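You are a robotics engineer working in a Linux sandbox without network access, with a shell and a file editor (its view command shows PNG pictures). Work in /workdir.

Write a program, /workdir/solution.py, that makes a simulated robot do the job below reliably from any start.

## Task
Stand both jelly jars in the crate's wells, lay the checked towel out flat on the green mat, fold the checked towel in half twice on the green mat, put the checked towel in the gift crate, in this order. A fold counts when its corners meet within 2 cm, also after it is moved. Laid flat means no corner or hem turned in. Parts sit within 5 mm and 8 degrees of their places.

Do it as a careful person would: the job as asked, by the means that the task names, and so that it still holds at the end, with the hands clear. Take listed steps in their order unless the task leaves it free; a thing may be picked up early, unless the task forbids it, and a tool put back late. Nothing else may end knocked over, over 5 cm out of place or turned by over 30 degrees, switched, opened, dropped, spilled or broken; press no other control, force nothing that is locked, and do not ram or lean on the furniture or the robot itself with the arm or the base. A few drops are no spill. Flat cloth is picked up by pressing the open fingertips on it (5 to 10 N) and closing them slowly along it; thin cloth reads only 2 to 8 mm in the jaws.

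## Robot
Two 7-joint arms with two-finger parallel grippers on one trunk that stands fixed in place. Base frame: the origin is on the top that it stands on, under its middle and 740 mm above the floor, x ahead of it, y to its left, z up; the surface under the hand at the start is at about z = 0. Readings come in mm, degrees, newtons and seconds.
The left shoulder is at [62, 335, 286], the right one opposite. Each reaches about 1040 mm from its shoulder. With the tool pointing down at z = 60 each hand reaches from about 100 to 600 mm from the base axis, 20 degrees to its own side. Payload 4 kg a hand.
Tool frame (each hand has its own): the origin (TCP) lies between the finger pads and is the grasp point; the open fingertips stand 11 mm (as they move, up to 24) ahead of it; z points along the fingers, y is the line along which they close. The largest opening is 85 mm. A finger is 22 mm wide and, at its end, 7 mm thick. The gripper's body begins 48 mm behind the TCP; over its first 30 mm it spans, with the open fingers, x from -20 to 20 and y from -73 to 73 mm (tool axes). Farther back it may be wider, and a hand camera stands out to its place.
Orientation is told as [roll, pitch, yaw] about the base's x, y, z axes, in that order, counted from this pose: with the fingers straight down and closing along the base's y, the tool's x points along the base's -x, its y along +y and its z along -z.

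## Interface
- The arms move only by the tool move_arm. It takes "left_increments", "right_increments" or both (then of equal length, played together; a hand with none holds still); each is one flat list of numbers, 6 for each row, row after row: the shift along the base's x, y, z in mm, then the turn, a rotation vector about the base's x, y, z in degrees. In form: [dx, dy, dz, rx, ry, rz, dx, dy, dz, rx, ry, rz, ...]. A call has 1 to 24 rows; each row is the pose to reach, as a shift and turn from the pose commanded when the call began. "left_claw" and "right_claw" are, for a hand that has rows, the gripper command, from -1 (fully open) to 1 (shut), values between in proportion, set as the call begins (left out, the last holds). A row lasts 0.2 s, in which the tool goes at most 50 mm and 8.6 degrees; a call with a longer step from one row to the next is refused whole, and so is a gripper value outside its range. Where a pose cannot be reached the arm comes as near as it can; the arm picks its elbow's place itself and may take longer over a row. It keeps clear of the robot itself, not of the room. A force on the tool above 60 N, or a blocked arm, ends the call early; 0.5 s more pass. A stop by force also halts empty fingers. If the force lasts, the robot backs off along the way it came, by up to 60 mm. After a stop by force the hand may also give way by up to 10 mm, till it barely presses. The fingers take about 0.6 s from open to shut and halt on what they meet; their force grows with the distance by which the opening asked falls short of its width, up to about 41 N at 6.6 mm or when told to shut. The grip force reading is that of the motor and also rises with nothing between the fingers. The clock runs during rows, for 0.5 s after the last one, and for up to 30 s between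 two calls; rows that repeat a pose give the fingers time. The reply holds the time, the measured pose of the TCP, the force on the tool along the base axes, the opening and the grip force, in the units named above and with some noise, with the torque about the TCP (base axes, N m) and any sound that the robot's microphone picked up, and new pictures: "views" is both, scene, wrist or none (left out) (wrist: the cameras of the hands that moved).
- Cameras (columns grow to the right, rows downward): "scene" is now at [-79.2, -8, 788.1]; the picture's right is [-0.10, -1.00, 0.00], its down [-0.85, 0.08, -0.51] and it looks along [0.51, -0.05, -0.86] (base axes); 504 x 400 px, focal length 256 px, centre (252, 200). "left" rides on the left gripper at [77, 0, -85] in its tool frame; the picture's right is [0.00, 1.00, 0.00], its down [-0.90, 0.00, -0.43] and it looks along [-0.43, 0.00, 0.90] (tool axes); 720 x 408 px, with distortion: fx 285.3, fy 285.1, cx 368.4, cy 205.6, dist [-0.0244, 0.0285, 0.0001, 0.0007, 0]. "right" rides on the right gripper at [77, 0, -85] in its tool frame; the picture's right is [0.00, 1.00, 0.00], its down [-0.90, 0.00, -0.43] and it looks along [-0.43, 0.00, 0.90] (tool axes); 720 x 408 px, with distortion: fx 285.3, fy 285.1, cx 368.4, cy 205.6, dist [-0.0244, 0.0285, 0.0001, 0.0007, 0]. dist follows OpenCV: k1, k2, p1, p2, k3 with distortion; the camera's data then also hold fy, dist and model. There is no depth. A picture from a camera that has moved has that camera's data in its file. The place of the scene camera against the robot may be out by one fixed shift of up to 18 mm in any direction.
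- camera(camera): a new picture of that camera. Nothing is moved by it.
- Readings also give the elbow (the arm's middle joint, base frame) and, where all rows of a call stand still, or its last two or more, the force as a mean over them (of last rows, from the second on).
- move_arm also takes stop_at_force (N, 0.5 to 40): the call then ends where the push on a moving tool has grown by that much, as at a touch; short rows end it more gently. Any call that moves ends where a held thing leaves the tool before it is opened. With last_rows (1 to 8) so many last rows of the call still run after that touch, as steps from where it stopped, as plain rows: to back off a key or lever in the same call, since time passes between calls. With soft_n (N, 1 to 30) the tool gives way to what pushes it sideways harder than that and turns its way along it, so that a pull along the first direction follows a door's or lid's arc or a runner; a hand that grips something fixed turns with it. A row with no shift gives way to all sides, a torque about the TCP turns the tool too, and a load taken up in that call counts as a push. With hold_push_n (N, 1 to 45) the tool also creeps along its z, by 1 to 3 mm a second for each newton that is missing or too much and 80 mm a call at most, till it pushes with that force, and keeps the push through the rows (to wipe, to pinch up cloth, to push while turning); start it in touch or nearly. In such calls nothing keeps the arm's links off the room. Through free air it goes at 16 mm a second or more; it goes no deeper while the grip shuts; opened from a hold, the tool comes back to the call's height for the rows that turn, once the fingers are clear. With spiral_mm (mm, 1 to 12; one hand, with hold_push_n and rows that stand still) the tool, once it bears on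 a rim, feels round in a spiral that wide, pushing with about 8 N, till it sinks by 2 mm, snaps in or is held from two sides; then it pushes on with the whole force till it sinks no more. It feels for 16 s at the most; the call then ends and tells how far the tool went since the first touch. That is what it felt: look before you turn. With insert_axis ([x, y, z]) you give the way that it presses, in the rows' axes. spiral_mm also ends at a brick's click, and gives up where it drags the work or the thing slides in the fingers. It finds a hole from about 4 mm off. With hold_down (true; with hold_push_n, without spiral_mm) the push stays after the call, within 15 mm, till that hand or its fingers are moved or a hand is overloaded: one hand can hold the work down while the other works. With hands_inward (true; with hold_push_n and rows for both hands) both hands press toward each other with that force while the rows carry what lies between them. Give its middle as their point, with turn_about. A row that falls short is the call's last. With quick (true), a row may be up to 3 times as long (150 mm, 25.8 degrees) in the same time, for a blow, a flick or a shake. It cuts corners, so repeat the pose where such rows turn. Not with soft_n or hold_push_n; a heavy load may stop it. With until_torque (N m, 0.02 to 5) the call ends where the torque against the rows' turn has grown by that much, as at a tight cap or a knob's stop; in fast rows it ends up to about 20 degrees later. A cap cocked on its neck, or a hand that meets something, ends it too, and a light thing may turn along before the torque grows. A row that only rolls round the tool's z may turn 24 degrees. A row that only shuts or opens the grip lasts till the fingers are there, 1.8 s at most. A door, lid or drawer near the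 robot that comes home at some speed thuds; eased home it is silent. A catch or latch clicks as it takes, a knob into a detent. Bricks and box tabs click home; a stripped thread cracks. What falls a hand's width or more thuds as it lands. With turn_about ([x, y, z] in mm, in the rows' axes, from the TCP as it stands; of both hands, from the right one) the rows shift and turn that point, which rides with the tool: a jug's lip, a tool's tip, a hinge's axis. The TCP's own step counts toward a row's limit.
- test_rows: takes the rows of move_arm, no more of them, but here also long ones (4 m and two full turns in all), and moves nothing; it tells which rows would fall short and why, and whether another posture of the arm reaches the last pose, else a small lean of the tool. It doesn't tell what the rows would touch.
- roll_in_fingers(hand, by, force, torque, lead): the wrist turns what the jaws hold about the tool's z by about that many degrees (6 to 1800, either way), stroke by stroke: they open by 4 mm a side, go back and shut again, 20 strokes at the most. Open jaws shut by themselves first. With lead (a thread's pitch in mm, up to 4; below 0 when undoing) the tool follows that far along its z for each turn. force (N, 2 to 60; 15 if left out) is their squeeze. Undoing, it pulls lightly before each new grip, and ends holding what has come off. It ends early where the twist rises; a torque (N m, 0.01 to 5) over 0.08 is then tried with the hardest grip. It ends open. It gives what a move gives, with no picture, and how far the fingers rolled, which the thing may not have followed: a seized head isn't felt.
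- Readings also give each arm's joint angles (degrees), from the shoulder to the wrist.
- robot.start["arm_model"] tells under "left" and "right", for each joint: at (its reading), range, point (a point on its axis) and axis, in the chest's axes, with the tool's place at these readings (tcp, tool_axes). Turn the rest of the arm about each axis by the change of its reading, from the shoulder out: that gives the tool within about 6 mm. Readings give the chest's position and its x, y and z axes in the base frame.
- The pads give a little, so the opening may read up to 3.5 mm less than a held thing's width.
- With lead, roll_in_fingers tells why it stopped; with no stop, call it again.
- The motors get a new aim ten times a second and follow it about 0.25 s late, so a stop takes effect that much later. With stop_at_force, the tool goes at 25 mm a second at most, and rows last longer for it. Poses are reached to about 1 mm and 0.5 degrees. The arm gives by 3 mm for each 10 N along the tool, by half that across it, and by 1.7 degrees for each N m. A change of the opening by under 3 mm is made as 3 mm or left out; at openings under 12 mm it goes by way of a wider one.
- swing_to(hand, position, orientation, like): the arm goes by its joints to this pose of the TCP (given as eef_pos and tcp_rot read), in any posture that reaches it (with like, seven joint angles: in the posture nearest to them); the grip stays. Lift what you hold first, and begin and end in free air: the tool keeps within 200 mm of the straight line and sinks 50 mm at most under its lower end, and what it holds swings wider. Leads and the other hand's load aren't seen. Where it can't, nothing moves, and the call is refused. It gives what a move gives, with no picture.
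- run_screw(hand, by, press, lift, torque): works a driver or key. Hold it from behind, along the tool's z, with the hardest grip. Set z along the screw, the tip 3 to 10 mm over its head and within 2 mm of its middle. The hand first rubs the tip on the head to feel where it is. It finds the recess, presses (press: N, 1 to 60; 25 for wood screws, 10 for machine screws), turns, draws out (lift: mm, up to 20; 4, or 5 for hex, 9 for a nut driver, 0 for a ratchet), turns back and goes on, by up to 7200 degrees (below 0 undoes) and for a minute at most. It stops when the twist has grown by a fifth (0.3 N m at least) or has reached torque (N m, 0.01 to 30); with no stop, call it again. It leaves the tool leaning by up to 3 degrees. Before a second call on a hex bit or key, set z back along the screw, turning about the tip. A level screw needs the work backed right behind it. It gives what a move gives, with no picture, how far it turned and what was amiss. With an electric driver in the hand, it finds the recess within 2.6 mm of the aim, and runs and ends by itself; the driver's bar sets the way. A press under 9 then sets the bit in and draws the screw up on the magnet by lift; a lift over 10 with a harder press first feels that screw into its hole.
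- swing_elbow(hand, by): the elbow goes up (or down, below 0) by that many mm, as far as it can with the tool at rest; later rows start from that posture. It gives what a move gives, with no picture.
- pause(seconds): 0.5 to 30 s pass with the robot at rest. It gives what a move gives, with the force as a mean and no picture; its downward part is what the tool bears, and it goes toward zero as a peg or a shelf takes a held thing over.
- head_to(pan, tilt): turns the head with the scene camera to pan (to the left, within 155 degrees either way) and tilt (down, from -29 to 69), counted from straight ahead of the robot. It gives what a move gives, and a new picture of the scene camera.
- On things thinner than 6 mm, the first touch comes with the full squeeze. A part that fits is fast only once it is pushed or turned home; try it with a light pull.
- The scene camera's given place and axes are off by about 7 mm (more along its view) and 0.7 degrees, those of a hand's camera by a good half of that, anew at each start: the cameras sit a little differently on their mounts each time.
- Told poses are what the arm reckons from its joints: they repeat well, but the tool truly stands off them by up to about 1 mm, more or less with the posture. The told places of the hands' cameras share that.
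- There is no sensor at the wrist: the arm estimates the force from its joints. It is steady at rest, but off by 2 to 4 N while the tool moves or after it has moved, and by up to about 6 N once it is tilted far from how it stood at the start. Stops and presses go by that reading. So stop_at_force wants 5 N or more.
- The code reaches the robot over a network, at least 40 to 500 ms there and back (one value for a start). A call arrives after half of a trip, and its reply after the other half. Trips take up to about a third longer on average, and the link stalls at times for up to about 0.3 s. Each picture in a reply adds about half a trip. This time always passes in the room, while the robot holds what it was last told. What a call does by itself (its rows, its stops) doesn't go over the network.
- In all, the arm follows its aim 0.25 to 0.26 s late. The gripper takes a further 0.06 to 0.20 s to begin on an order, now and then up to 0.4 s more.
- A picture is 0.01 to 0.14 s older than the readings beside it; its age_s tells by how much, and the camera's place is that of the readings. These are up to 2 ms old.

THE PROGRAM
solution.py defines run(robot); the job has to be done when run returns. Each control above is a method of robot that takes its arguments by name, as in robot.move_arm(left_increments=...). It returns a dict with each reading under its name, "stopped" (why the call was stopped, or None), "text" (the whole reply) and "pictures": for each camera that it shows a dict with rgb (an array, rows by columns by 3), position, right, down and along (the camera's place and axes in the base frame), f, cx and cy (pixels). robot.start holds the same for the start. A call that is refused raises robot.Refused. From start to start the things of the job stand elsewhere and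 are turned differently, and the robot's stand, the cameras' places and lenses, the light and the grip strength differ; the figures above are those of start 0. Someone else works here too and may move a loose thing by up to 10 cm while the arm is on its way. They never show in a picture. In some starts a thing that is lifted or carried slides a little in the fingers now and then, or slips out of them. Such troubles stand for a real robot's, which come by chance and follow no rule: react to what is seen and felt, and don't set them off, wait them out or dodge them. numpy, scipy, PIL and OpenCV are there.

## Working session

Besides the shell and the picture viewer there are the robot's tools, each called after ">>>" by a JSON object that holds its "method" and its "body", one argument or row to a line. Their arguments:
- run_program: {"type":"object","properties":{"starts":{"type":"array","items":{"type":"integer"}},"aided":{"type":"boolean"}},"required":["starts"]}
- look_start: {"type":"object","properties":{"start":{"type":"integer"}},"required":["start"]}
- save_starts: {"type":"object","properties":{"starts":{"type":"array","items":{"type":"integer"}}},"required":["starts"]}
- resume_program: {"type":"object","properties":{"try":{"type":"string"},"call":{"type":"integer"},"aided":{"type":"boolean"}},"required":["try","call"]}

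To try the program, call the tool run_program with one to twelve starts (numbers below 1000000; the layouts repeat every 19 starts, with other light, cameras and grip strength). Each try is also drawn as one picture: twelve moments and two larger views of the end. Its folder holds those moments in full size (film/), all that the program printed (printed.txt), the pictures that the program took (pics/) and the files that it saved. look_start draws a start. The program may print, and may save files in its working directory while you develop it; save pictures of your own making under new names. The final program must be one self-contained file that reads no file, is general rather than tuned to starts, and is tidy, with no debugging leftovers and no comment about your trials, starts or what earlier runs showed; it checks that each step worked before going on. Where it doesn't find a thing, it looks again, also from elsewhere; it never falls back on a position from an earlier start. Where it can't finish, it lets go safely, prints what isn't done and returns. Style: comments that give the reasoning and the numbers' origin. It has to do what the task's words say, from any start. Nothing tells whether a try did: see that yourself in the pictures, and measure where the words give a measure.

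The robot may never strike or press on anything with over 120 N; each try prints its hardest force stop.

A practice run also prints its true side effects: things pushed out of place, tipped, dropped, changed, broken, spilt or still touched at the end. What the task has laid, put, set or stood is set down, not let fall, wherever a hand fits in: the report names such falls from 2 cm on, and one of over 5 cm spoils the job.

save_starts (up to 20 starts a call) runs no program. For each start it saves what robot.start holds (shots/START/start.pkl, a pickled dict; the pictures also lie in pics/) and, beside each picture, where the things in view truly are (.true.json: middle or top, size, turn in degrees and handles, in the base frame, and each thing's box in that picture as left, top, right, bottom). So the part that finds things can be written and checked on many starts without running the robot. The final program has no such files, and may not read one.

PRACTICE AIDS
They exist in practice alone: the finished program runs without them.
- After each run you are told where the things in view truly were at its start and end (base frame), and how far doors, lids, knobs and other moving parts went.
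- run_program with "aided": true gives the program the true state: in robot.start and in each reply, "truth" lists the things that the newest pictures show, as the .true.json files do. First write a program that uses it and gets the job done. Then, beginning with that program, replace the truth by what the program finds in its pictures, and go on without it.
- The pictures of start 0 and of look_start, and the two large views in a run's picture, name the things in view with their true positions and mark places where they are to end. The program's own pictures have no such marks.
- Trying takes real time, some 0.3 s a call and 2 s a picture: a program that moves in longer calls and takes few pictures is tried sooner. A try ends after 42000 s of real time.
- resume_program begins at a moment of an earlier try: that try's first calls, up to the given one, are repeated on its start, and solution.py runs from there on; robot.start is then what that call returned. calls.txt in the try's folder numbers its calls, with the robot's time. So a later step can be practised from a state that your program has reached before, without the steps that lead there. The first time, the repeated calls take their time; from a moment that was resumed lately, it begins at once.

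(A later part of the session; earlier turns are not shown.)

```bash
cd /workdir; cat src/00_head.py src/10_view.py src/15_kinds.py src/20_towel.py
```

```text
"""Stand two jars in the crate's wells, spread the towel on the mat, fold it twice
and lay it in the crate. Lengths are in mm, angles in degrees, all in the base frame."""

import itertools

import cv2
import numpy as np
from scipy import ndimage
from scipy.optimize import least_squares
from scipy.spatial.transform import Rotation


class Box:
    """A kind of rectangular thing: its size, and the mix in which it stands out
    from the grey table by at least twice `contrast`."""

    def __init__(self, size, height, mix, contrast):
        self.size, self.height, self.mix, self.contrast = np.array(size), height, mix, contrast


WORK_AREA = ((0, -750), (800, 600))
FINGER_SHADOWS = [np.array([
    (232, 242), (278, 242), (278, 305), (232, 400), (505, 400), (452, 305), (452, 242), (498, 242),
    (545, 305), (600, 322), (720, 385), (720, 408), (0, 408), (0, 385), (130, 322), (185, 305)])]
LABEL_RADIUS, LID_RADIUS = 21.0, 25.5

PERIOD = 36.0

HEM_PHASE = 13.7
TOWEL_LONG, TOWEL_SHORT = 436.0, 297.0

HANDS = ("left", "right")
SIDE = {"left": 1, "right": -1}
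FINGERS_DOWN = np.diag([-1.0, 1, -1])
FINGER = 23.0
WRIST = 310.0
CAMERA = np.array([77.0, 0, -85])
CAMERA_TILT = 25.5
NEAREST, FARTHEST = 272.0, 700.0
OPEN = 85.0
TRAVEL = 140.0

JAR_RADIUS, JAR_HEIGHT, JAR_GRASP = 28.0, 82.0, 41.0
CRATE_FLOOR = 5.0
WELLS = np.array([(136.5, -67), (136.5, 67)])
BAY_MIDDLE, BAY_SIZE = np.array([-34.0, 0]), np.array([267.0, 196])


class Setback(Exception):
    """A step did not come off; the message says what was seen or felt."""

# ---------------------------------------------------------------- pictures

def unit(v):
    v = np.asarray(v, float)
    return v / (np.linalg.norm(v, axis=-1, keepdims=True) + 1e-12)


def heading(degrees):
    return np.array([np.cos(np.radians(degrees)), np.sin(np.radians(degrees))])


def bearing(v):
    return np.degrees(np.arctan2(v[1], v[0]))


def left_of(v):
    return np.asarray(v)[..., ::-1] * [-1, 1]


def dist(a, b):
    return np.linalg.norm(np.subtract(a, b), axis=-1)


def at_height(xy, z):
    xy = np.asarray(xy, float)
    return np.concatenate([xy, np.broadcast_to(z, xy.shape[:-1])[..., None]], -1)


def placed(pose, local):
    """Table points from points in the frame of a thing at pose (x, y, turn)."""
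    along = heading(pose[2])
    return pose[:2] + np.asarray(local, float) @ [along, left_of(along)]


def local_to(pose, xy):
    along = heading(pose[2])
    return (np.asarray(xy, float) - pose[:2]) @ np.array([along, left_of(along)]).T


def wrapped(degrees, middle=0):
    return (degrees - middle + 180) % 360 - 180 + middle


def disc(radius):
    return cv2.getStructuringElement(cv2.MORPH_ELLIPSE, (2 * int(radius) + 1,) * 2)


def blur(image, sigma):
    return cv2.GaussianBlur(np.asarray(image, np.float32), (0, 0), sigma)


class View:
    """A picture and its camera. Colours are compared as logarithms of channel
    ratios, which shadows and exposure leave alone."""

    def __init__(self, picture, camera, mount=np.zeros(6)):
        self.camera = camera
        self.told_place = np.array(picture["position"], float)
        self.told_axes = np.array([picture[k] for k in ("right", "down", "along")], float)
        self.focal = np.array([picture["f"], picture.get("fy", picture["f"])])
        self.centre = np.array([picture["cx"], picture["cy"]])
        self.lens = list(picture.get("dist", [0.0] * 5))
        self.rgb = np.asarray(picture["rgb"], np.float32)
        self.clear = np.ones(self.rgb.shape[:2], np.float32)
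        if camera != "scene":
            for finger in FINGER_SHADOWS:
                cv2.fillPoly(self.clear, [finger], 0.0)
        self.set_mount(mount)

    def set_mount(self, mount):
        """Correct the told pose by a shift (mm) and turn (degrees) in camera axes."""
        self.place = self.told_place + mount[:3] @ self.told_axes
        self.axes = Rotation.from_rotvec(mount[3:], degrees=True).as_matrix() @ self.told_axes

    def pixels(self, points):
        ray = (points - self.place) @ self.axes.T
        x, y = np.moveaxis(ray[..., :2] / np.maximum(ray[..., 2:], 1.0), -1, 0)
        k1, k2, p1, p2, k3 = self.lens
        r = np.minimum(x * x + y * y, 4.0)
        radial = 1 + r * (k1 + r * (k2 + r * k3))
        return self.centre + self.focal * np.stack(
            [x * radial + 2 * p1 * x * y + p2 * (r + 2 * x * x),
             y * radial + 2 * p2 * x * y + p1 * (r + 2 * y * y)], -1)

    def sample(self, points):
        """The colours at a 2-D array of base points, and which of them are in sight."""
        uv = self.pixels(points).astype(np.float32)
        rgb = cv2.remap(self.rgb, uv, None, cv2.INTER_LINEAR, borderMode=cv2.BORDER_REPLICATE)
        return rgb, cv2.remap(self.clear, uv, None, cv2.INTER_LINEAR) > 0.99


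def log_ratio(rgb, over, under):
    # The offset keeps the grain of dark pixels from looking like colour.
    return np.log((rgb[..., over] + 6) / (rgb[..., under] + 6))


def share(rgb, mix):
    """A mix of the channels relative to the brightness."""
    return rgb @ np.float32(mix) / (rgb.mean(-1) + 6)


class Plan:
    """A view redrawn as seen from straight above on the plane at height z;
    columns run along x and rows along y."""

    def __init__(self, view, low, high, z, step):
        self.low, self.step = np.array(low, float), step
        xs, ys = (np.arange(a, b, step) for a, b in zip(low, high))
        self.xy = np.stack(np.meshgrid(xs, ys), -1)
        self.rgb, self.seen = view.sample(at_height(self.xy, z))

    def read(self, image, xy):
        index = (np.asarray(xy) - self.low) / self.step
        flat = ndimage.map_coordinates(np.asarray(image, np.float32),
                                       index.reshape(-1, 2).T[::-1], order=1)
        return flat.reshape(index.shape[:-1])

    def inside(self, pose, size):
        return (np.abs(local_to(pose, self.xy)) < np.asarray(size) / 2).all(-1)


# ---------------------------------------------------------------- mat, crate and jars

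def find_box(view, kind):
    """The rough pose of the mat or the crate: a patch of its size and colour
    with another colour all round it. None if there is none in the picture."""
    plan = Plan(view, *WORK_AREA, kind.height / 2, 5.0)
    tone = share(plan.rgb, kind.mix)
    vote = np.where(plan.seen, np.clip(tone / kind.contrast - 1, -1, 1), 0)
    reach = np.arange(-70, 71) * plan.step
    grid = np.stack(np.meshgrid(reach, reach), -1)
    best, pose = 0.8, None
    for turn in range(-45, 46, 5):
        out = np.abs(grid @ np.array([heading(turn), left_of(heading(turn))]).T) - kind.size / 2
        patch, border = out.max(-1) < 0, np.abs(out.max(-1) - 20) < 12
        score = cv2.filter2D(vote, -1, patch / patch.sum() - border / border.sum(),
                             borderType=cv2.BORDER_CONSTANT)
        if score.max() > best:
            best, pose = score.max(), np.r_[plan.xy.reshape(-1, 2)[score.argmax()], turn]
    return pose


def box_outline(kind):
    """Points along a box's upper outer edge in its own frame, and their outward normals."""
    points, normals = [], []
    for normal in np.array([[1.0, 0], [0, 1], [-1, 0], [0, -1]]):
        half = np.abs(left_of(normal)) @ kind.size / 2 - 12
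        run = np.arange(-half, half, 8.0)[:, None]
        points += list(normal * kind.size / 2 + run * left_of(normal))
        normals += [normal] * len(run)
    return np.array(points), np.array(normals)


def find_steps(view, mix, points, outward, z, reach, least):
    """How far along `outward` from each point a mix of the channels drops most
    steeply, and whether it drops there by the share `least` of the brightness."""
    offsets = np.arange(-reach - 4, reach + 4.1, 0.5)
    rgb, seen = view.sample(at_height(points[:, None] + offsets[:, None] * outward[:, None], z))
    level = ndimage.gaussian_filter1d(rgb @ np.float32(mix), 2, axis=1)
    drop = level[:, :-10] - level[:, 10:]
    # The centre of the slope, unlike its peak, stays put in a grainy picture.
    slope = np.maximum(-np.gradient(level, axis=1), 0) ** 2
    slope *= np.abs(np.arange(len(offsets)) - 5 - drop.argmax(1)[:, None]) <= 6
    good = seen.all(1) & (drop.max(1) > least * rgb.mean((1, 2)))
    return slope @ offsets / (slope.sum(1) + 1e-9), good


def fit_boxes(views, boxes, mounts=None):
    """Refine the poses in `boxes` (kind: pose) on their outlines in the views and,
    if `mounts` is given, the hand cameras' mounting errors with them: seen from
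    opposite sides, a mounting error shifts an outline in opposite directions.
    Returns for each box how many points fit to a pixel, in the direction that has fewer."""
    kinds, cameras = list(boxes), list(mounts or {})

    def unpack(x):
        for i, kind in enumerate(kinds):
            boxes[kind] = x[3 * i:3 * i + 3].copy()
        for camera, mount in zip(cameras, x[3 * len(kinds):].reshape(-1, 6)):
            mounts[camera] = mount.copy()
        for view in views:
            if view.camera in cameras:
                view.set_mount(mounts[view.camera])

    def misfits(x):
        unpack(x)
        return [((view.pixels(at_height(placed(boxes[kind], local), z)) - found) * across).sum(-1)
                for view, kind, local, z, found, across in edges]

    def residuals(x):
        # The cameras are told to within about 4 mm and 0.4 degrees.
        prior = x[3 * len(kinds):].reshape(-1, 6) / [3, 3, 5, 0.4, 0.4, 0.4]
        misfit = np.concatenate(misfits(x))
        return np.r_[misfit / (1 + (misfit / slack) ** 2) ** 0.35, prior.ravel()]

    x = np.concatenate([boxes[k] for k in kinds] + [mounts[c] for c in cameras])
    for reach, slack in ((22, 4.0), (8, 1.0), (4, 0.5)):
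        edges = []
        for view, kind in itertools.product(views, kinds):
            local, normals = box_outline(kind)
            points = placed(boxes[kind], local)
            outward = placed(boxes[kind], normals) - boxes[kind][:2]
            # Where the camera sees a wall from outside, the outline is that wall's foot.
            z = kind.height * (((view.place[:2] - points) * outward).sum(1) < 0)
            shift, good = find_steps(view, kind.mix, points, outward, z[:, None], reach, kind.contrast)
            found = points + shift[:, None] * outward
            uv = view.pixels(at_height(found, z))
            across = left_of(unit(view.pixels(at_height(found + left_of(outward), z)) - uv))
            edges.append((view, kind, local[good], z[good], uv[good], across[good]))
        if sum(len(edge[2]) for edge in edges) < 20:
            return dict.fromkeys(kinds, 0)
        x = least_squares(residuals, x, x_scale="jac", max_nfev=15).x
    fitting = {kind: np.zeros(2) for kind in kinds}
    for (_, kind, local, *_), misfit in zip(edges, misfits(x)):
        fitting[kind] += (np.abs(local[np.abs(misfit) < 1]) == kind.size / 2).sum(0)
    return {kind: counts.min() for kind, counts in fitting.items()}


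def find_lids(view, low, high, z):
    """The centres of the jar lids at height z: a white label in a gold ring. Glare
    can bleach part of the ring, and there the white ends at the lid's edge instead."""
    plan = Plan(view, low, high, z, 2.0)
    yellow = share(plan.rgb, (0.5, 0.5, -1))
    x, y = np.meshgrid(*[np.arange(-15, 16) * plan.step] * 2)
    radius, sector = np.hypot(x, y), (np.arctan2(y, x) / np.pi * 4) // 1 % 8
    gold = []
    for k in range(8):
        ring = (sector == k) & (radius > LABEL_RADIUS) & (radius < LID_RADIUS)
        label = (sector == k) & (np.abs(radius - LABEL_RADIUS + 6) < 3)
        gold.append(cv2.filter2D(yellow, -1, ring / ring.sum() - label / label.sum()))
    gold = np.sort(gold, 0)
    score = np.minimum(gold, 0.4).mean(0) * (gold[0] > -0.1)
    score *= cv2.erode(plan.seen.astype(np.uint8), disc(13))
    spokes = heading(np.arange(0, 360, 7.5)).T
    nudges = np.stack(np.meshgrid(*[np.arange(-6, 6.1, 0.25)] * 2), -1).reshape(-1, 1, 2)
    lids = []
    for centre in plan.xy[(score > 0.12) & (score == cv2.dilate(score, disc(15)))]:
        for _ in range(2):
            start = centre + (LABEL_RADIUS + 2) * spokes
            shift, good = find_steps(view, (-0.2, 0, 1), start, spokes, z, 5, 0.1)
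            radii = dist(start + shift[:, None] * spokes, centre + nudges)
            off = np.minimum(np.abs(radii - LABEL_RADIUS), np.abs(radii - LID_RADIUS) + 0.2)
            best = (np.minimum(off, 1.5) ** 2 * good).sum(1).argmin()
            centre = centre + nudges[best, 0]
        if (good & (off[best] < 1.2)).mean() > 0.65 and all(dist(centre, c) > 30 for c in lids):
            lids.append(centre)
    return lids


MAT = Box((390.0, 540.0), 2.0, (-0.6, 1, -0.4), 0.1)
CRATE = Box((347.0, 208.0), 40.0, (1, 0, -1), 0.3)
# ---------------------------------------------------------------- the towel

class Towel:
    """The towel's outline in one view, and which stretches of it are hems."""

    STEP = 2.0  # spacing of the outline's points

    def __init__(self, view, centre, z, keep_out=()):
        plan = self.plan = Plan(view, np.subtract(centre, (400, 420)), np.add(centre, (400, 420)),
                                z, 1.25)
        self.dye = blur(log_ratio(plan.rgb, 0, 2), 0.8)
        self.mask = self.segment(keep_out)
        self.area = self.mask.sum() * plan.step ** 2
        if self.area > 0:
            self.trace()

    def segment(self, keep_out):
        """The dark checks show as dots of dye that nothing else on the table has.
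        All three shades are equally bright in the red channel, so the region is
        grown from the dots up to the strongest edge in that channel."""
        plan, px = self.plan, 1 / self.plan.step
        free = plan.seen.copy()
        for pose, size in keep_out:
            free &= ~plan.inside(pose, size)
        yellow = blur(log_ratio(plan.rgb, 1, 2), 2 * px)
        dots = cv2.morphologyEx(yellow, cv2.MORPH_TOPHAT, disc(15 * px)) > 0.25
        dots &= free & (log_ratio(plan.rgb, 0, 1) > 0.2) & (plan.rgb[..., 0] > 60)
        dots = cv2.morphologyEx(dots.astype(np.uint8), cv2.MORPH_OPEN, disc(2 * px))
        groups, count = ndimage.label(ndimage.distance_transform_edt(1 - dots) < 24 * px)
        if dots.sum() < 600 * px * px:
            return np.zeros_like(free)
        sizes = [ndimage.label(dots * (groups == k + 1))[1] for k in range(count)]
        dots = dots * (groups == np.argmax(sizes) + 1)
        away = ndimage.distance_transform_edt(1 - dots) * plan.step
        red = blur(plan.rgb[..., 0], 1)
        bright = red / (blur(red * dots, 20 * px) / (blur(dots, 20 * px) + 1e-6) + 1)
        # Overexposed orange turns yellow-green, but the mat is far darker.
        green = (blur(share(plan.rgb, MAT.mix), 1) > MAT.contrast) & (bright < 0.75)
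        grey = (away > 35) & (away < 80) & free & ~green
        cast = np.percentile(self.dye[grey], 30) if grey.sum() > 500 else 0.0
        warm = (self.dye > cast + 0.3) & (bright > 0.7) & (away < 28) & ~green & free
        cool = (self.dye < cast + 0.08) & (bright < 0.9)
        seeds = np.zeros(free.shape, np.int32)
        seeds[cv2.erode((green | cool | (bright < 0.4)).astype(np.uint8), disc(1)) > 0] = 1
        seeds[away > 34] = 1
        seeds[cv2.erode(warm.astype(np.uint8), disc(2)) > 0] = 2
        # What is out of sight seeds neither side, and its black border lets nothing through.
        relief = np.repeat((red * free).astype(np.uint8)[..., None], 3, -1)
        grown = (cv2.watershed(relief, seeds * free) == 2) & free
        grown = cv2.morphologyEx(grown.astype(np.uint8), cv2.MORPH_CLOSE, disc(3))
        parts, count = ndimage.label(cv2.morphologyEx(grown, cv2.MORPH_OPEN, disc(2)))
        if count == 0:
            return np.zeros_like(free)
        return ndimage.binary_fill_holes(parts == np.bincount(parts.ravel())[1:].argmax() + 1)

    def trace(self):
        plan = self.plan
        contour = max(cv2.findContours(self.mask.astype(np.uint8), cv2.RETR_EXTERNAL,
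                                       cv2.CHAIN_APPROX_NONE)[0], key=len)
        if cv2.contourArea(contour, True) < 0:
            contour = contour[::-1]
        line = ndimage.gaussian_filter1d(plan.low + contour[:, 0] * plan.step, 1.5, 0, mode="wrap")
        along = np.r_[0, np.cumsum(dist(line, np.roll(line, -1, 0)))]
        even = np.arange(0, along[-1], self.STEP)
        line = np.stack([np.interp(even, along[:-1], c, period=along[-1]) for c in line.T], -1)
        self.tangent = unit(np.roll(line, -6, 0) - np.roll(line, 6, 0))
        inward = left_of(self.tangent)
        # The mask ends one pixel short of the edge.
        self.line = line - plan.step * inward
        self.cut = plan.read(plan.seen, self.line - 5 * inward) < 0.5

        # Beside a hem the stripes run parallel to the outline, and a dyed stripe
        # begins right at the hem or half a period in. Folds cut the checks anywhere.
        depth = np.arange(3, 3 + PERIOD, 1.5)
        strip = np.minimum(plan.read(self.dye, self.line[:, None] + depth[:, None] * inward[:, None]), 1.6)
        strip -= strip.mean(1, keepdims=True)
        span = int(PERIOD / self.STEP)
        wave = ndimage.uniform_filter1d(strip @ np.exp(-2j * np.pi * depth / PERIOD), span, mode="wrap")
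        power = ndimage.uniform_filter1d((strip ** 2).sum(1), span, mode="wrap")
        wave *= np.exp(2j * np.pi * HEM_PHASE / PERIOD) / np.sqrt(power * len(depth) / 2 + 1e-6)
        self.wave = wave
        self.hem = np.where(self.cut, 0, wave.real - 0.5 * np.sign(wave.real) * np.minimum(
            np.abs(wave.imag), 2 * np.abs(wave.real)))

    def stretch(self, index, start, end):
        """Indices of the outline from `start` to `end` mm past a point (before it if negative)."""
        steps = np.arange(abs(start), abs(end), self.STEP) / self.STEP
        return (index + np.sign(end) * steps).astype(int) % len(self.line)

    def tips(self):
        """The places where the outline turns outward sharply."""
        line = self.line
        back, on = unit(np.roll(line, 12, 0) - line), unit(np.roll(line, -12, 0) - line)
        turn = np.degrees(np.arctan2((left_of(-back) * on).sum(1), (-back * on).sum(1)))
        peaks = (turn > 35) & (turn == ndimage.maximum_filter1d(turn, 35, mode="wrap"))
        found = [self.tip_at(i) for i in np.flatnonzero(peaks) if not self.cut[i]]
        found.sort(key=lambda tip: -tip.quality)
        return [tip for i, tip in enumerate(found)
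                if all(dist(tip.point, better.point) > 30 for better in found[:i])]

    def tip_at(self, index):
        """A tip is a corner of the towel where two hems meet at a right angle. The
        hems are also tried further out, past a curled or turned-in end."""
        point = self.line[index]
        near = self.plan.xy[self.mask]
        tip = Tip(point, unit(near[dist(near, point) < 55].mean(0) - point))
        for start, end, worth in ((10, 64, 1.0), (35, 95, 0.8), (60, 120, 0.6)):
            sides = [self.stretch(index, sign * start, sign * end) for sign in (1, -1)]
            lines = [fit_line(self.line[side]) for side in sides]
            hems = np.array([direction for _, direction in lines])
            hemlike = min(abs(self.hem[side[7:]].mean()) for side in sides)
            if hemlike < 0.55 or left_of(hems[0]) @ hems[1] < np.cos(np.radians(20)):
                continue
            corner = crossing(*lines)
            gap = dist(self.line, corner).min()
            quality = worth * np.clip((40 - gap) / 34, 0, 1)
            if quality > tip.quality:
                tip = Tip(corner, unit(hems.sum(0)), hems, quality, gap)
        return tip

    def hem_ends(self):
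        """Points 16 mm short of where a hem leaves the outline; gaps of 20 mm are bridged."""
        found = []
        for sign in (1, -1):
            hem = ndimage.maximum_filter1d(sign * self.hem > 0.55, 11, mode="wrap")
            hem = ndimage.minimum_filter1d(hem, 11 + 16, mode="wrap")
            found += [Tip(self.line[i], left_of(self.tangent[i]))
                      for i in np.flatnonzero(hem != np.roll(hem, 1))]
        return found

    def hem_between(self, a, b):
        """How much of the straight way from a to b has a hem beside it."""
        along = unit(b - a)
        local = (self.line - a) @ np.array([along, left_of(along)]).T
        beside = (local[:, 0] > 0) & (local[:, 0] < dist(a, b)) & (np.abs(local[:, 1]) < 35)
        beside &= np.abs(self.tangent @ along) > 0.9
        return abs(self.hem[beside & (np.abs(self.hem) > 0.55)].sum()) * self.STEP

    def quad(self):
        """The corners of the four straight sides that fit the outline best, in the
        order near right, far right, far left, near left."""
        corners = cv2.boxPoints(cv2.minAreaRect(self.line.astype(np.float32))).astype(float)
        middle = corners.mean(0)
        corners = np.array(sorted(corners, key=lambda c: bearing(c - middle)))
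        for band in (25, 8):
            lines = []
            for a, b in zip(corners, np.roll(corners, -1, 0)):
                along = unit(b - a)
                local = (self.line - a) @ np.array([along, left_of(along)]).T
                side = (np.abs(local[:, 1]) < band) & (self.tangent @ along > 0.8)
                lines.append(fit_line(self.line[side]) if side.sum() > 10 else (a, along))
            corners = np.array([crossing(lines[i - 1], lines[i]) for i in range(4)])
        return corners

    def halfway(self, a, b, inset):
        """The point `inset` inside the side from corner a to corner b that halves the cloth.
        The checks are centred on the towel, so it is on the nearest edge of a stripe,
        even where a ruffled end makes the outline's middle a few mm out."""
        along = unit(b - a)
        point = (a + b) / 2 + 25 * left_of(along)
        run, band = np.arange(-PERIOD, PERIOD, 1.0), np.arange(-9, 9, 2.0)
        strip = self.plan.read(self.dye, point + run[:, None, None] * along + band[:, None] * left_of(along))
        strip = np.minimum(strip, 1.6).mean(1)
        dyed = np.angle((strip - strip.mean()) @ np.exp(2j * np.pi * run / PERIOD)) * PERIOD / (2 * np.pi)
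        return self.inside_edge(point + (dyed % (PERIOD / 2) - PERIOD / 4) * along, left_of(along), inset)

    def inside_edge(self, point, inward, inset):
        """The point, moved along `inward` to lie `inset` inside the outline a finger's width around."""
        local = local_to(np.r_[point, bearing(inward)], self.line)
        edge = (np.abs(local[:, 1]) < 14) & (np.abs(local[:, 0]) < 60)
        if not edge.any():
            raise Setback("the towel's edge is not straight")
        return point + (np.percentile(local[edge, 0], 25) + inset) * inward

    def depth(self, xy):
        """How far inside the outline a point lies."""
        return cv2.pointPolygonTest(self.line.astype(np.float32), tuple(map(float, xy)), True)


class Tip:
    """A point of the outline; `quality` runs from 0 for a mere fold to 1 for a
    corner of the towel that lies flat, and `gap` is how much of a corner is missing."""

    def __init__(self, point, inward, hems=(), quality=0.0, gap=0.0):
        self.point, self.inward, self.hems, self.quality, self.gap = point, inward, hems, quality, gap

    def hem_towards(self, other):
        """The hem that runs from this corner to another point, if one does."""
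        along = unit(other.point - self.point)
        return next((hem for hem in self.hems if hem @ along > np.cos(np.radians(20))), None)


def fit_line(points):
    """A point on the line through the points and its direction, from first to last."""
    fit = cv2.fitLine(points.astype(np.float32), cv2.DIST_L1, 0, 0.01, 0.01).ravel().astype(float)
    return fit[2:], fit[:2] * (1 if fit[:2] @ (points[-1] - points[0]) >= 0 else -1)


def crossing(first, second):
    (a, u), (b, v) = first, second
    return a + u * ((b - a) @ left_of(v)) / (u @ left_of(v) + 1e-9)


def ranked_pairs(towel):
    """Pairs of places to hold the towel up by, the most promising first.

    Held by two corners of a hem it hangs flat. Held by one corner and a point
    on one of its hems, that corner's other hem hangs straight and offers two
    corners next time. Held by any two far points, it trails a corner. A hem
    that is not in sight all the way may have a flap on it, which stays draped over it."""
    pairs = []
    for a, b in itertools.combinations(towel.tips() + towel.hem_ends(), 2):
        span = dist(a.point, b.point)
        if span < 190:
            continue
        ends = [p.quality * (p.hem_towards(q) is not None) for p, q in ((a, b), (b, a))]
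        if span > TOWEL_LONG + 25:
            ends = [0, 0]
        long = span > TOWEL_SHORT + 35
        uncovered = min(towel.hem_between(a.point, b.point) / (0.85 * span - 25), 1) ** 2
        worth = max(ends) * (800 if long else 400) + min(ends) * (400 if span > TOWEL_SHORT - 35 else 100)
        score = span * (0.8 + 0.6 * uncovered) + worth * (0.3 + 0.7 * uncovered)
        pairs.append((score, a, b))
    return sorted(pairs, key=lambda pair: -pair[0])
```

```bash
cd /workdir; cat src/30_arms.py src/40_bench.py src/50_jars.py
```

```text
# ---------------------------------------------------------------- moving the arms

def hand_pose(xy, z, yaw, lean=(0, 0)):
    """A pose is the place of the shut fingertips, the hand's yaw, and how far the
    wrist leans from upright towards x and y. The fingers close across the yaw's heading."""
    return np.array([xy[0], xy[1], z, yaw, lean[0], lean[1]], float)


def shifted(pose, by=(0, 0), z=None):
    return hand_pose(pose[:2] + by, pose[2] if z is None else z, pose[3], pose[4:])


def tool_frame(pose):
    lean = Rotation.from_rotvec([-pose[5], pose[4], 0], degrees=True)
    axes = (lean * Rotation.from_euler("z", pose[3], degrees=True)).as_matrix() @ FINGERS_DOWN
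    return pose[:3] - FINGER * axes[:, 2], axes


def camera_pose(xy, z, yaw, pitch):
    """The pose that puts a hand's camera at a place; at CAMERA_TILT it looks straight down."""
    pose = hand_pose((0, 0), 0, yaw, pitch * heading(yaw))
    tcp, axes = tool_frame(pose)
    pose[:3] = np.r_[xy, z] - tcp - axes @ CAMERA
    return pose


def wrist_offset(hand, pose):
    """The way from the shoulder to the wrist, whose length the elbow limits."""
    lean = np.radians(np.hypot(*pose[4:]))
    up = np.r_[np.sin(lean) * unit(pose[4:]), np.cos(lean)]
    return pose[:3] + (FINGER + WRIST) * up - (62, 335 * SIDE[hand], 286)


def in_reach(hand, pose, margin=6):
    span = np.linalg.norm(wrist_offset(hand, pose))
    return NEAREST + margin < span < FARTHEST - margin


def leaned_into_reach(hand, pose):
    pose = pose.copy()
    while not in_reach(hand, pose, 0) and np.hypot(*pose[4:]) < 55:
        offset = wrist_offset(hand, pose)
        step = unit(offset[:2]) * (0.5 if np.linalg.norm(offset) < 2 * NEAREST else -0.5)
        pose[4:] += step
        if step @ offset[:2] < 0 and np.linalg.norm(offset[:2]) < 50:
            break
    return pose


def level_pose(hand, xy, z, yaw):
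    """The most upright pose in reach that keeps both fingertips level, or None.
    Leaning far towards the camera's side would lower the camera onto the table."""
    for lean in sorted(range(-24 - int(z / 2.5), 46), key=abs):
        pose = hand_pose(xy, z, yaw, lean * heading(yaw))
        if in_reach(hand, pose):
            return pose
    return None


def gap_between(poses):
    """The room between the two hands, each taken as the balls of HAND_HULL."""
    left, right = (tcp + HAND_HULL[:, :3] @ axes.T for tcp, axes in map(tool_frame, poses.values()))
    return (dist(left[:, None], right) - HAND_HULL[:, 3:] - HAND_HULL[:, 3]).min()


def subdivided(ways, step, turn):
    """Waypoints (hands by points by 6) with points put in between, in step for all hands."""
    points = [ways[:, 0]]
    for a, b in zip(np.moveaxis(ways[:, :-1], 1, 0), np.moveaxis(ways[:, 1:], 1, 0)):
        angle = np.abs(b[:, 3] - a[:, 3]) + dist(a[:, 4:], b[:, 4:])
        count = int(max(dist(a[:, :3], b[:, :3]).max() / step, angle.max() / turn)) + 1
        points += list(np.linspace(a, b, count + 1)[1:])
    return np.stack(points, 1)


def increments(frames, origin):
    """Rows for the robot. Turns are counted on past half a circle, so that the
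    way from row to row is the short one."""
    rows, last = [], np.zeros(3)
    for tcp, axes in frames:
        turn = Rotation.from_matrix(axes @ origin[1].T).as_rotvec(degrees=True)
        last = min(turn, turn - 360 * unit(turn), key=lambda option: dist(option, last))
        rows += [*(tcp - origin[0]), *last]
    return [float(value) for value in rows]


HAND_HULL = np.array([(0, 0, z, 48) for z in range(-90, -340, -40)]
                     + [(0, y, -55, 25) for y in (-42, 0, 42)] + [(75, 0, -95, 30)], float)
ELBOW_OUT = {"left": [-10, 25, -45, 90, 18, 75, 55], "right": [-45, 25, -50, 90, 22, 75, 55]}


class Arms:
    """Moves the hands along paths: a dict that gives a list of poses for each hand."""

    def __init__(self, robot):
        self.robot, self.reading = robot, robot.start

    def frame(self, hand):
        turn = Rotation.from_euler("xyz", self.reading[hand + "_tcp_rot"], degrees=True)
        return np.array(self.reading[hand + "_eef_pos"], float), turn.as_matrix() @ FINGERS_DOWN

    def pose(self, hand):
        tcp, axes = self.frame(hand)
        tip, up = tcp + FINGER * axes[:, 2], -axes[:, 2]
        lean = unit(up[:2]) * np.degrees(np.arccos(min(up[2], 1)))
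        upright = Rotation.from_rotvec([lean[1], -lean[0], 0], degrees=True).apply(-axes[:, 0])
        return hand_pose(tip, tip[2], wrapped(bearing(upright), 130 * SIDE[hand]), lean)

    def width(self, hand):
        return self.reading[hand + "_grip_width"]

    def rows(self, paths, step, turn):
        """The poses of each hand row by row, leaned where the arm needs it."""
        count = max(map(len, paths.values())) + 1
        ways = [[self.pose(hand), *path] for hand, path in paths.items()]
        ways = subdivided(np.array([way + way[-1:] * (count - len(way)) for way in ways]), step, turn)
        for hand, way in zip(paths, ways):
            way[1:] = np.reshape([leaned_into_reach(hand, pose) for pose in way[1:]], (-1, 6))
        return dict(zip(paths, subdivided(ways, step, turn)[:, 1:]))

    def can_follow(self, paths):
        step = 120
        while max(map(len, (rows := self.rows(paths, step, step / 2)).values())) > 24:
            step *= 1.3
        try:
            reply = self.robot.test_rows(**{
                hand + "_increments": increments(map(tool_frame, way), self.frame(hand))
                for hand, way in rows.items()})
        except self.robot.Refused:
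            return False
        return "fall short" not in reply["text"]

    def move(self, paths, openings=None, step=45, rest=0, views=None, **options):
        """Follow the paths, at most `step` mm a row, then stand for `rest` rows. The
        openings are set at the outset. Returns False where a guarded move is stopped."""
        rows = self.rows({hand: path or [self.pose(hand)] for hand, path in paths.items()}, step, 8.2)
        frames = {hand: [tool_frame(pose) for pose in [*way, *way[-1:].repeat(rest, 0)]]
                  for hand, way in rows.items()}
        origins = {hand: self.frame(hand) for hand in paths}
        for hand, opening in (openings or {}).items():
            options[hand + "_claw"] = 1 - 2 * opening / OPEN
        count = max(map(len, frames.values()))
        for first in range(0, count, 24):
            for hand, way in frames.items():
                options[hand + "_increments"] = increments(way[first:first + 24], origins[hand])
                origins[hand] = way[first:first + 24][-1]
            if views and first + 24 >= count:
                options["views"] = views
            self.reading = self.robot.move_arm(**options)
            if self.reading["stopped"] and not ("hold_push_n" in options and "left the tool" in self.reading["stopped"]):
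                if "stop_at_force" in options:
                    return False
                raise Setback(self.reading["stopped"])
        if "hold_push_n" not in options:
            for hand, way in rows.items():
                # The first move after a press ends a few mm off in height.
                if (np.abs(self.pose(hand) - way[-1]) > (8, 8, 15, 6, 6, 6)).any():
                    raise Setback(f"the {hand} hand fell short")
        return True

    def press(self, hands, force, **options):
        """Creep down until each hand bears on what is below it. The push outlasts the call."""
        for _ in range(3):
            self.move(dict.fromkeys(hands, []), rest=5, hold_push_n=force, **options)
            if all(self.reading[hand + "_contact_force"][2] > force - 2 for hand in hands):
                return

    def try_move(self, *args, **options):
        """For the way out of a setback, where a further stop is no reason to stay."""
        try:
            return self.move(*args, **options)
        except (Setback, self.robot.Refused):
            return False

    def swing(self, hand, pose):
        """Go to a pose with the elbow up and outward. Rows let it drift, in the end
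        into the other arm's way or round behind the shoulder."""
        tcp, axes = tool_frame(pose)
        turn = Rotation.from_matrix(axes @ FINGERS_DOWN).as_euler("xyz", degrees=True)
        drift = np.subtract(self.reading[hand + "_joint angles"], ELBOW_OUT[hand])[:3]
        if dist(tcp, self.frame(hand)[0]) > 10 or np.abs(drift).max() > 30:
            try:
                self.reading = self.robot.swing_to(hand=hand, position=tcp.tolist(),
                                                   orientation=turn.tolist(), like=ELBOW_OUT[hand])
            except self.robot.Refused:
                self.try_move(self.over({hand: pose}))

    def over(self, poses):
        """Paths that rise clear of jars and cloth, cross over and come down to the poses."""
        paths = {}
        for hand, pose in poses.items():
            start, end = (shifted(p, z=max(p[2], TRAVEL)) for p in (self.pose(hand), pose))
            # The turn is over before the hands come close to each other.
            paths[hand] = [start, np.r_[0.3 * start[:3] + 0.7 * end[:3], end[3:]], end, pose]
        return paths


# ---------------------------------------------------------------- looking around

class Bench:
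    """What is known of the table: the poses of mat and crate and the cameras' errors."""

    def __init__(self, arms):
        self.arms = arms
        self.mounts = {hand: np.zeros(6) for hand in HANDS}
        self.boxes = {}

    @property
    def mat(self):
        return self.boxes[MAT]

    @property
    def crate(self):
        return self.boxes[CRATE]

    def view(self, camera):
        return View(self.arms.reading["pictures"][camera], camera, self.mounts.get(camera, np.zeros(6)))

    def look(self, poses):
        self.arms.move(self.arms.over(poses), dict.fromkeys(poses, OPEN), rest=1, views="wrist")
        return {hand: self.view(hand) for hand in poses}

    def parked(self, hand):
        """A pose high over the hand's own side, out of the other one's way and sight."""
        y = self.mat[1] + 130 if MAT in self.boxes else 0
        return hand_pose((420, y + 290 * SIDE[hand]), 260, 90 * SIDE[hand])

    def park(self):
        for hand in HANDS:
            self.arms.swing(hand, self.parked(hand))

    def search(self, hand):
        """Views of a hand's half of the table from ever new places."""
        other, = set(HANDS) - {hand}
        for x, y in ((330, 280), (540, 280), (540, 40), (330, 40), (330, 480), (520, 480)):
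            eye = camera_pose((x, y * SIDE[hand]), 430, 90 * SIDE[hand], 10)
            yield self.look({hand: eye, other: self.parked(other)})[hand]

    def find(self, kind, views, hand):
        """Take a box's pose from the first view in which its outline fits, looking on if need be."""
        for view in itertools.chain(views, self.search(hand)):
            if kind in self.boxes and self.refit(kind, self.boxes[kind], view):
                return
            if self.refit(kind, find_box(view, kind), view):
                return
        raise Setback("the mat or the crate is nowhere to be seen")

    def refit(self, kind, guess, view):
        # Outline points are 8 mm apart, so this asks for 10 cm of edge in each direction.
        fresh = {kind: guess}
        if guess is None or fit_boxes([view], fresh)[kind] < 12:
            return False
        self.boxes.update(fresh)
        return True

    def survey(self):
        """Find mat and crate, then see each from the opposite side to correct the cameras."""
        views = self.look({hand: camera_pose((390, 270 * SIDE[hand]), 470, 0, 22) for hand in HANDS})
        self.find(MAT, [views["right"], views["left"]], "right")
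        self.find(CRATE, [views["left"], views["right"]], "left")
        again = self.look({"left": camera_pose(self.crate[:2] + (150, 10), 380, 180, 8),
                           "right": camera_pose(self.mat[:2] + (170, -60), 380, -180, 8)})
        fitting = fit_boxes([*views.values(), *again.values()], self.boxes, self.mounts)
        note("survey", list(fitting.values()), self.mat, self.crate, self.mounts)

    def clear_of_crate(self, pose):
        """Whether fingertips, gripper body and camera stay off the crate and its jars."""
        tcp, axes = tool_frame(pose)
        hull = [(0, y, FINGER) for y in (-30, 30)] + [(0, y, -48) for y in (-73, 73)]
        hull += [(CAMERA[0] + 15, y, CAMERA[2] + 15) for y in (-45, 0, 45)]
        points = tcp + np.array(hull) @ axes.T
        local = local_to(self.crate, points[:, :2])
        on_crate = (np.abs(local) < CRATE.size / 2 + 18).all(1) & (points[:, 2] < CRATE.height + 12)
        on_jar = (dist(local[:, None], WELLS).min(1) < JAR_RADIUS + 25) & (points[:, 2] < JAR_HEIGHT + 20)
        return not (on_crate | on_jar).any()

    def framing(self, hand, points):
        """The lowest camera pose that shows the points between the picture's top and the fingers."""
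        options = []
        for turn, pitch in itertools.product((0, 90, 180), (26, 20, 12, 4, -4)):
            yaw = turn * SIDE[hand]
            local = local_to(np.array([0, 0, yaw]), points)
            low, high = local.min(0), local.max(0)
            top, bottom = np.tan(np.radians(np.array([-34, 6.5]) + CAMERA_TILT - pitch))
            height = max((high - low)[0] / (bottom - top), (high - low)[1] / 2.1, 340)
            place = placed(np.array([0, 0, yaw]), (low[0] - top * height, (low + high)[1] / 2))
            pose = camera_pose(place, height, yaw, pitch)
            cost = height + 0.4 * abs(yaw - self.arms.pose(hand)[3]) + 1.5 * (26 - pitch)
            cramped = wrist_offset(hand, pose)[0] < 80 or not in_reach(hand, pose)
            options.append((cost + 1000 * cramped, len(options), pose))
        for _, _, pose in sorted(options):
            if self.arms.can_follow(self.arms.over({hand: pose, "left": self.parked("left")})):
                return pose
        raise Setback("no camera can be brought over the towel")

    def towel_in(self, view, centre, z):
        return Towel(view, centre, z, [(self.crate, CRATE.size + 24)])

    def look_at_towel(self, expected, z=3.0):
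        """The towel, whole, where the points `expected` say or wherever else it lies."""
        elsewhere = self.search("right")
        for _ in range(8):
            if expected is None:
                view, centre = next(elsewhere, None), self.mat[:2] + (150, 0)
                if view is None:
                    break
            else:
                view = self.look({"right": self.framing("right", expected),
                                  "left": self.parked("left")})["right"]
                centre = np.mean(expected, 0)
            towel = self.towel_in(view, centre, z)
            if towel.area < 0.05 * TOWEL_LONG * TOWEL_SHORT:
                expected = None
            elif towel.cut.any() or expected is None:
                beyond = towel.line - left_of(towel.tangent) * np.where(towel.cut, 70, 25)[:, None]
                expected = beyond
            else:
                self.park()
                return towel
        raise Setback("the towel is nowhere to be seen whole")


# ---------------------------------------------------------------- the jars

class Jars:
    """Stands the jars in the wells with the left hand."""

    def __init__(self, bench):
        self.bench, self.arms = bench, bench.arms

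    def lids_in(self, view, z=JAR_HEIGHT):
        return find_lids(view, *WORK_AREA, z)

    def take_stock(self):
        """The numbers of the wells that have no jar in them, and the loose jars' places."""
        bench = self.bench
        eye = camera_pose(placed(bench.crate, (150, 60)), 420, 180, 12)
        views = bench.look({"left": eye, "right": bench.parked("right")})
        bench.find(CRATE, [views["left"]], "left")
        wells = placed(bench.crate, WELLS)
        seated = self.lids_in(views["left"], JAR_HEIGHT + CRATE_FLOOR)
        # A jar has 3 mm of play in its well; one that stands on the rim seems far further off.
        empty = [i for i, well in enumerate(wells) if all(dist(well, lid) > 7 for lid in seated)]
        filled = np.delete(wells, empty, 0)
        loose = []
        for view in itertools.chain([views["left"]], bench.search("left") if empty else []):
            loose += [lid for lid in self.lids_in(view)
                      if all(dist(lid, known) > 30 for known in [*filled, *loose])]
            if len(loose) >= len(empty):
                break
        return empty, loose

    def stand_both(self):
        for _ in range(7):
            empty, loose = self.take_stock()
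            if not empty:
                return
            if not loose:
                break
            wells = placed(self.bench.crate, WELLS)
            jar = min(loose, key=lambda place: dist(place, wells[empty[0]]))
            others = [p for p in loose if p is not jar] + list(np.delete(wells, empty, 0))
            try:
                self.pick(jar, others)
                self.seat(empty[0], others)
            except Setback as setback:
                print("Trying a jar again:", setback)
            self.let_go()
        raise Setback("a jar is not in its well")

    def grasp_pose(self, jar, others):
        """The hand faces the shoulder unless that brings a finger close to another jar."""
        facing = 180 + bearing(jar - (62, 335))
        options = []
        for yaw in (facing + np.array([0, -30, 30, -60, 60, -90, 90])).clip(40, 250):
            pose = level_pose("left", jar, JAR_GRASP, yaw)
            fingers = jar + np.outer([-55, 55], left_of(heading(yaw)))
            room = min([dist(fingers, other).min() for other in others] + [JAR_RADIUS + 35])
            if pose is not None:
                # It is the pads, not the leaning fingers' tips, that go round the jar's axis.
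                pose[:2] += jar - tool_frame(pose)[0][:2]
                options.append((np.hypot(*pose[4:]) / 4 - room, len(options), pose))
        if not options:
            raise Setback("a jar is out of reach")
        return min(options)[2]

    def pick(self, jar, others):
        arms = self.arms
        height = 160
        for _ in range(8):
            pose = self.grasp_pose(jar, others)
            way = [shifted(pose, z=height)]
            arms.move(arms.over({"left": way[0]}) if height > 100 else {"left": way},
                      {"left": OPEN}, rest=1, views="wrist")
            lids = [lid for lid in self.lids_in(self.bench.view("left")) if dist(lid, jar) < 125
                    and all(dist(lid, other) > 25 for other in others)]
            if not lids:
                if height > 160:
                    break
                height = 260
                continue
            lid = min(lids, key=lambda place: dist(place, jar))
            moved, jar = dist(lid, jar), lid
            if height < 100 and moved < 8:
                pose = self.grasp_pose(jar, others)
                if not arms.move({"left": [shifted(pose, z=height - 4), pose]}, stop_at_force=12):
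                    raise Setback("the fingers met something on the way down")
                arms.move({"left": []}, {"left": 0}, rest=3)
                return self.check_grip()
            # The open tips stand 12 mm short of the shut ones, so 16 mm over the lid.
            height = JAR_HEIGHT + 4 if moved < 25 else 160
        raise Setback("the jar is not where it was seen")

    def check_grip(self):
        if abs(self.arms.width("left") - 2 * JAR_RADIUS) > 6:
            raise Setback("the jar is not between the fingers")

    def seat(self, number, others):
        arms, bench = self.arms, self.bench
        start = arms.pose("left")
        well = placed(bench.crate, WELLS[number])
        way = np.linspace(start[:2], well, 40)
        crowded = any(dist(way, other).min() < 100 for other in others)
        clearance = (JAR_HEIGHT + CRATE_FLOOR if crowded else CRATE.height) + 14

        def above(place, z):
            # The lean is kept, in the hand's own frame, so that the jar stays upright.
            turn = 180 + bench.crate[2] - start[3]
            pivot = np.array([0, 0, turn])
            grip = placed(pivot, start[:2] - tool_frame(start)[0][:2])
            return hand_pose(place + grip, start[2] + z, start[3] + turn, placed(pivot, start[4:]))

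        arms.move({"left": [shifted(start, z=start[2] + clearance)]}, step=30)
        self.check_grip()
        arms.move({"left": [above(well, clearance)]}, step=35)
        # The jaws centre the jar across the well, but along the fingers it may sit askew.
        for nudge in (0, -3.5, 3.5):
            self.check_grip()
            aim = well + nudge * heading(bench.crate[2])
            arms.move({"left": [above(aim, CRATE.height + 12)]}, rest=1)
            arms.move({"left": [above(aim, CRATE_FLOOR - 8)]}, step=8, stop_at_force=8)
            if arms.pose("left")[2] - start[2] < (CRATE.height + CRATE_FLOOR) / 2:
                return
            arms.move({"left": [above(aim, CRATE.height + 12)]})
        arms.move({"left": [above(well, clearance), shifted(start, z=start[2] + clearance)]})
        raise Setback("the jar does not go into its well")

    def let_go(self):
        """Stand a jar that is still held on whatever is below it, open, and rise."""
        arms = self.arms
        if abs(arms.width("left") - 2 * JAR_RADIUS) < 6 and arms.pose("left")[2] > JAR_GRASP + CRATE_FLOOR + 3:
            arms.try_move({"left": [shifted(arms.pose("left"), z=JAR_GRASP - 4)]}, step=8, stop_at_force=8)
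        arms.try_move({"left": []}, {"left": 78}, rest=2)
        arms.try_move({"left": [shifted(arms.pose("left"), z=TRAVEL)]})
```

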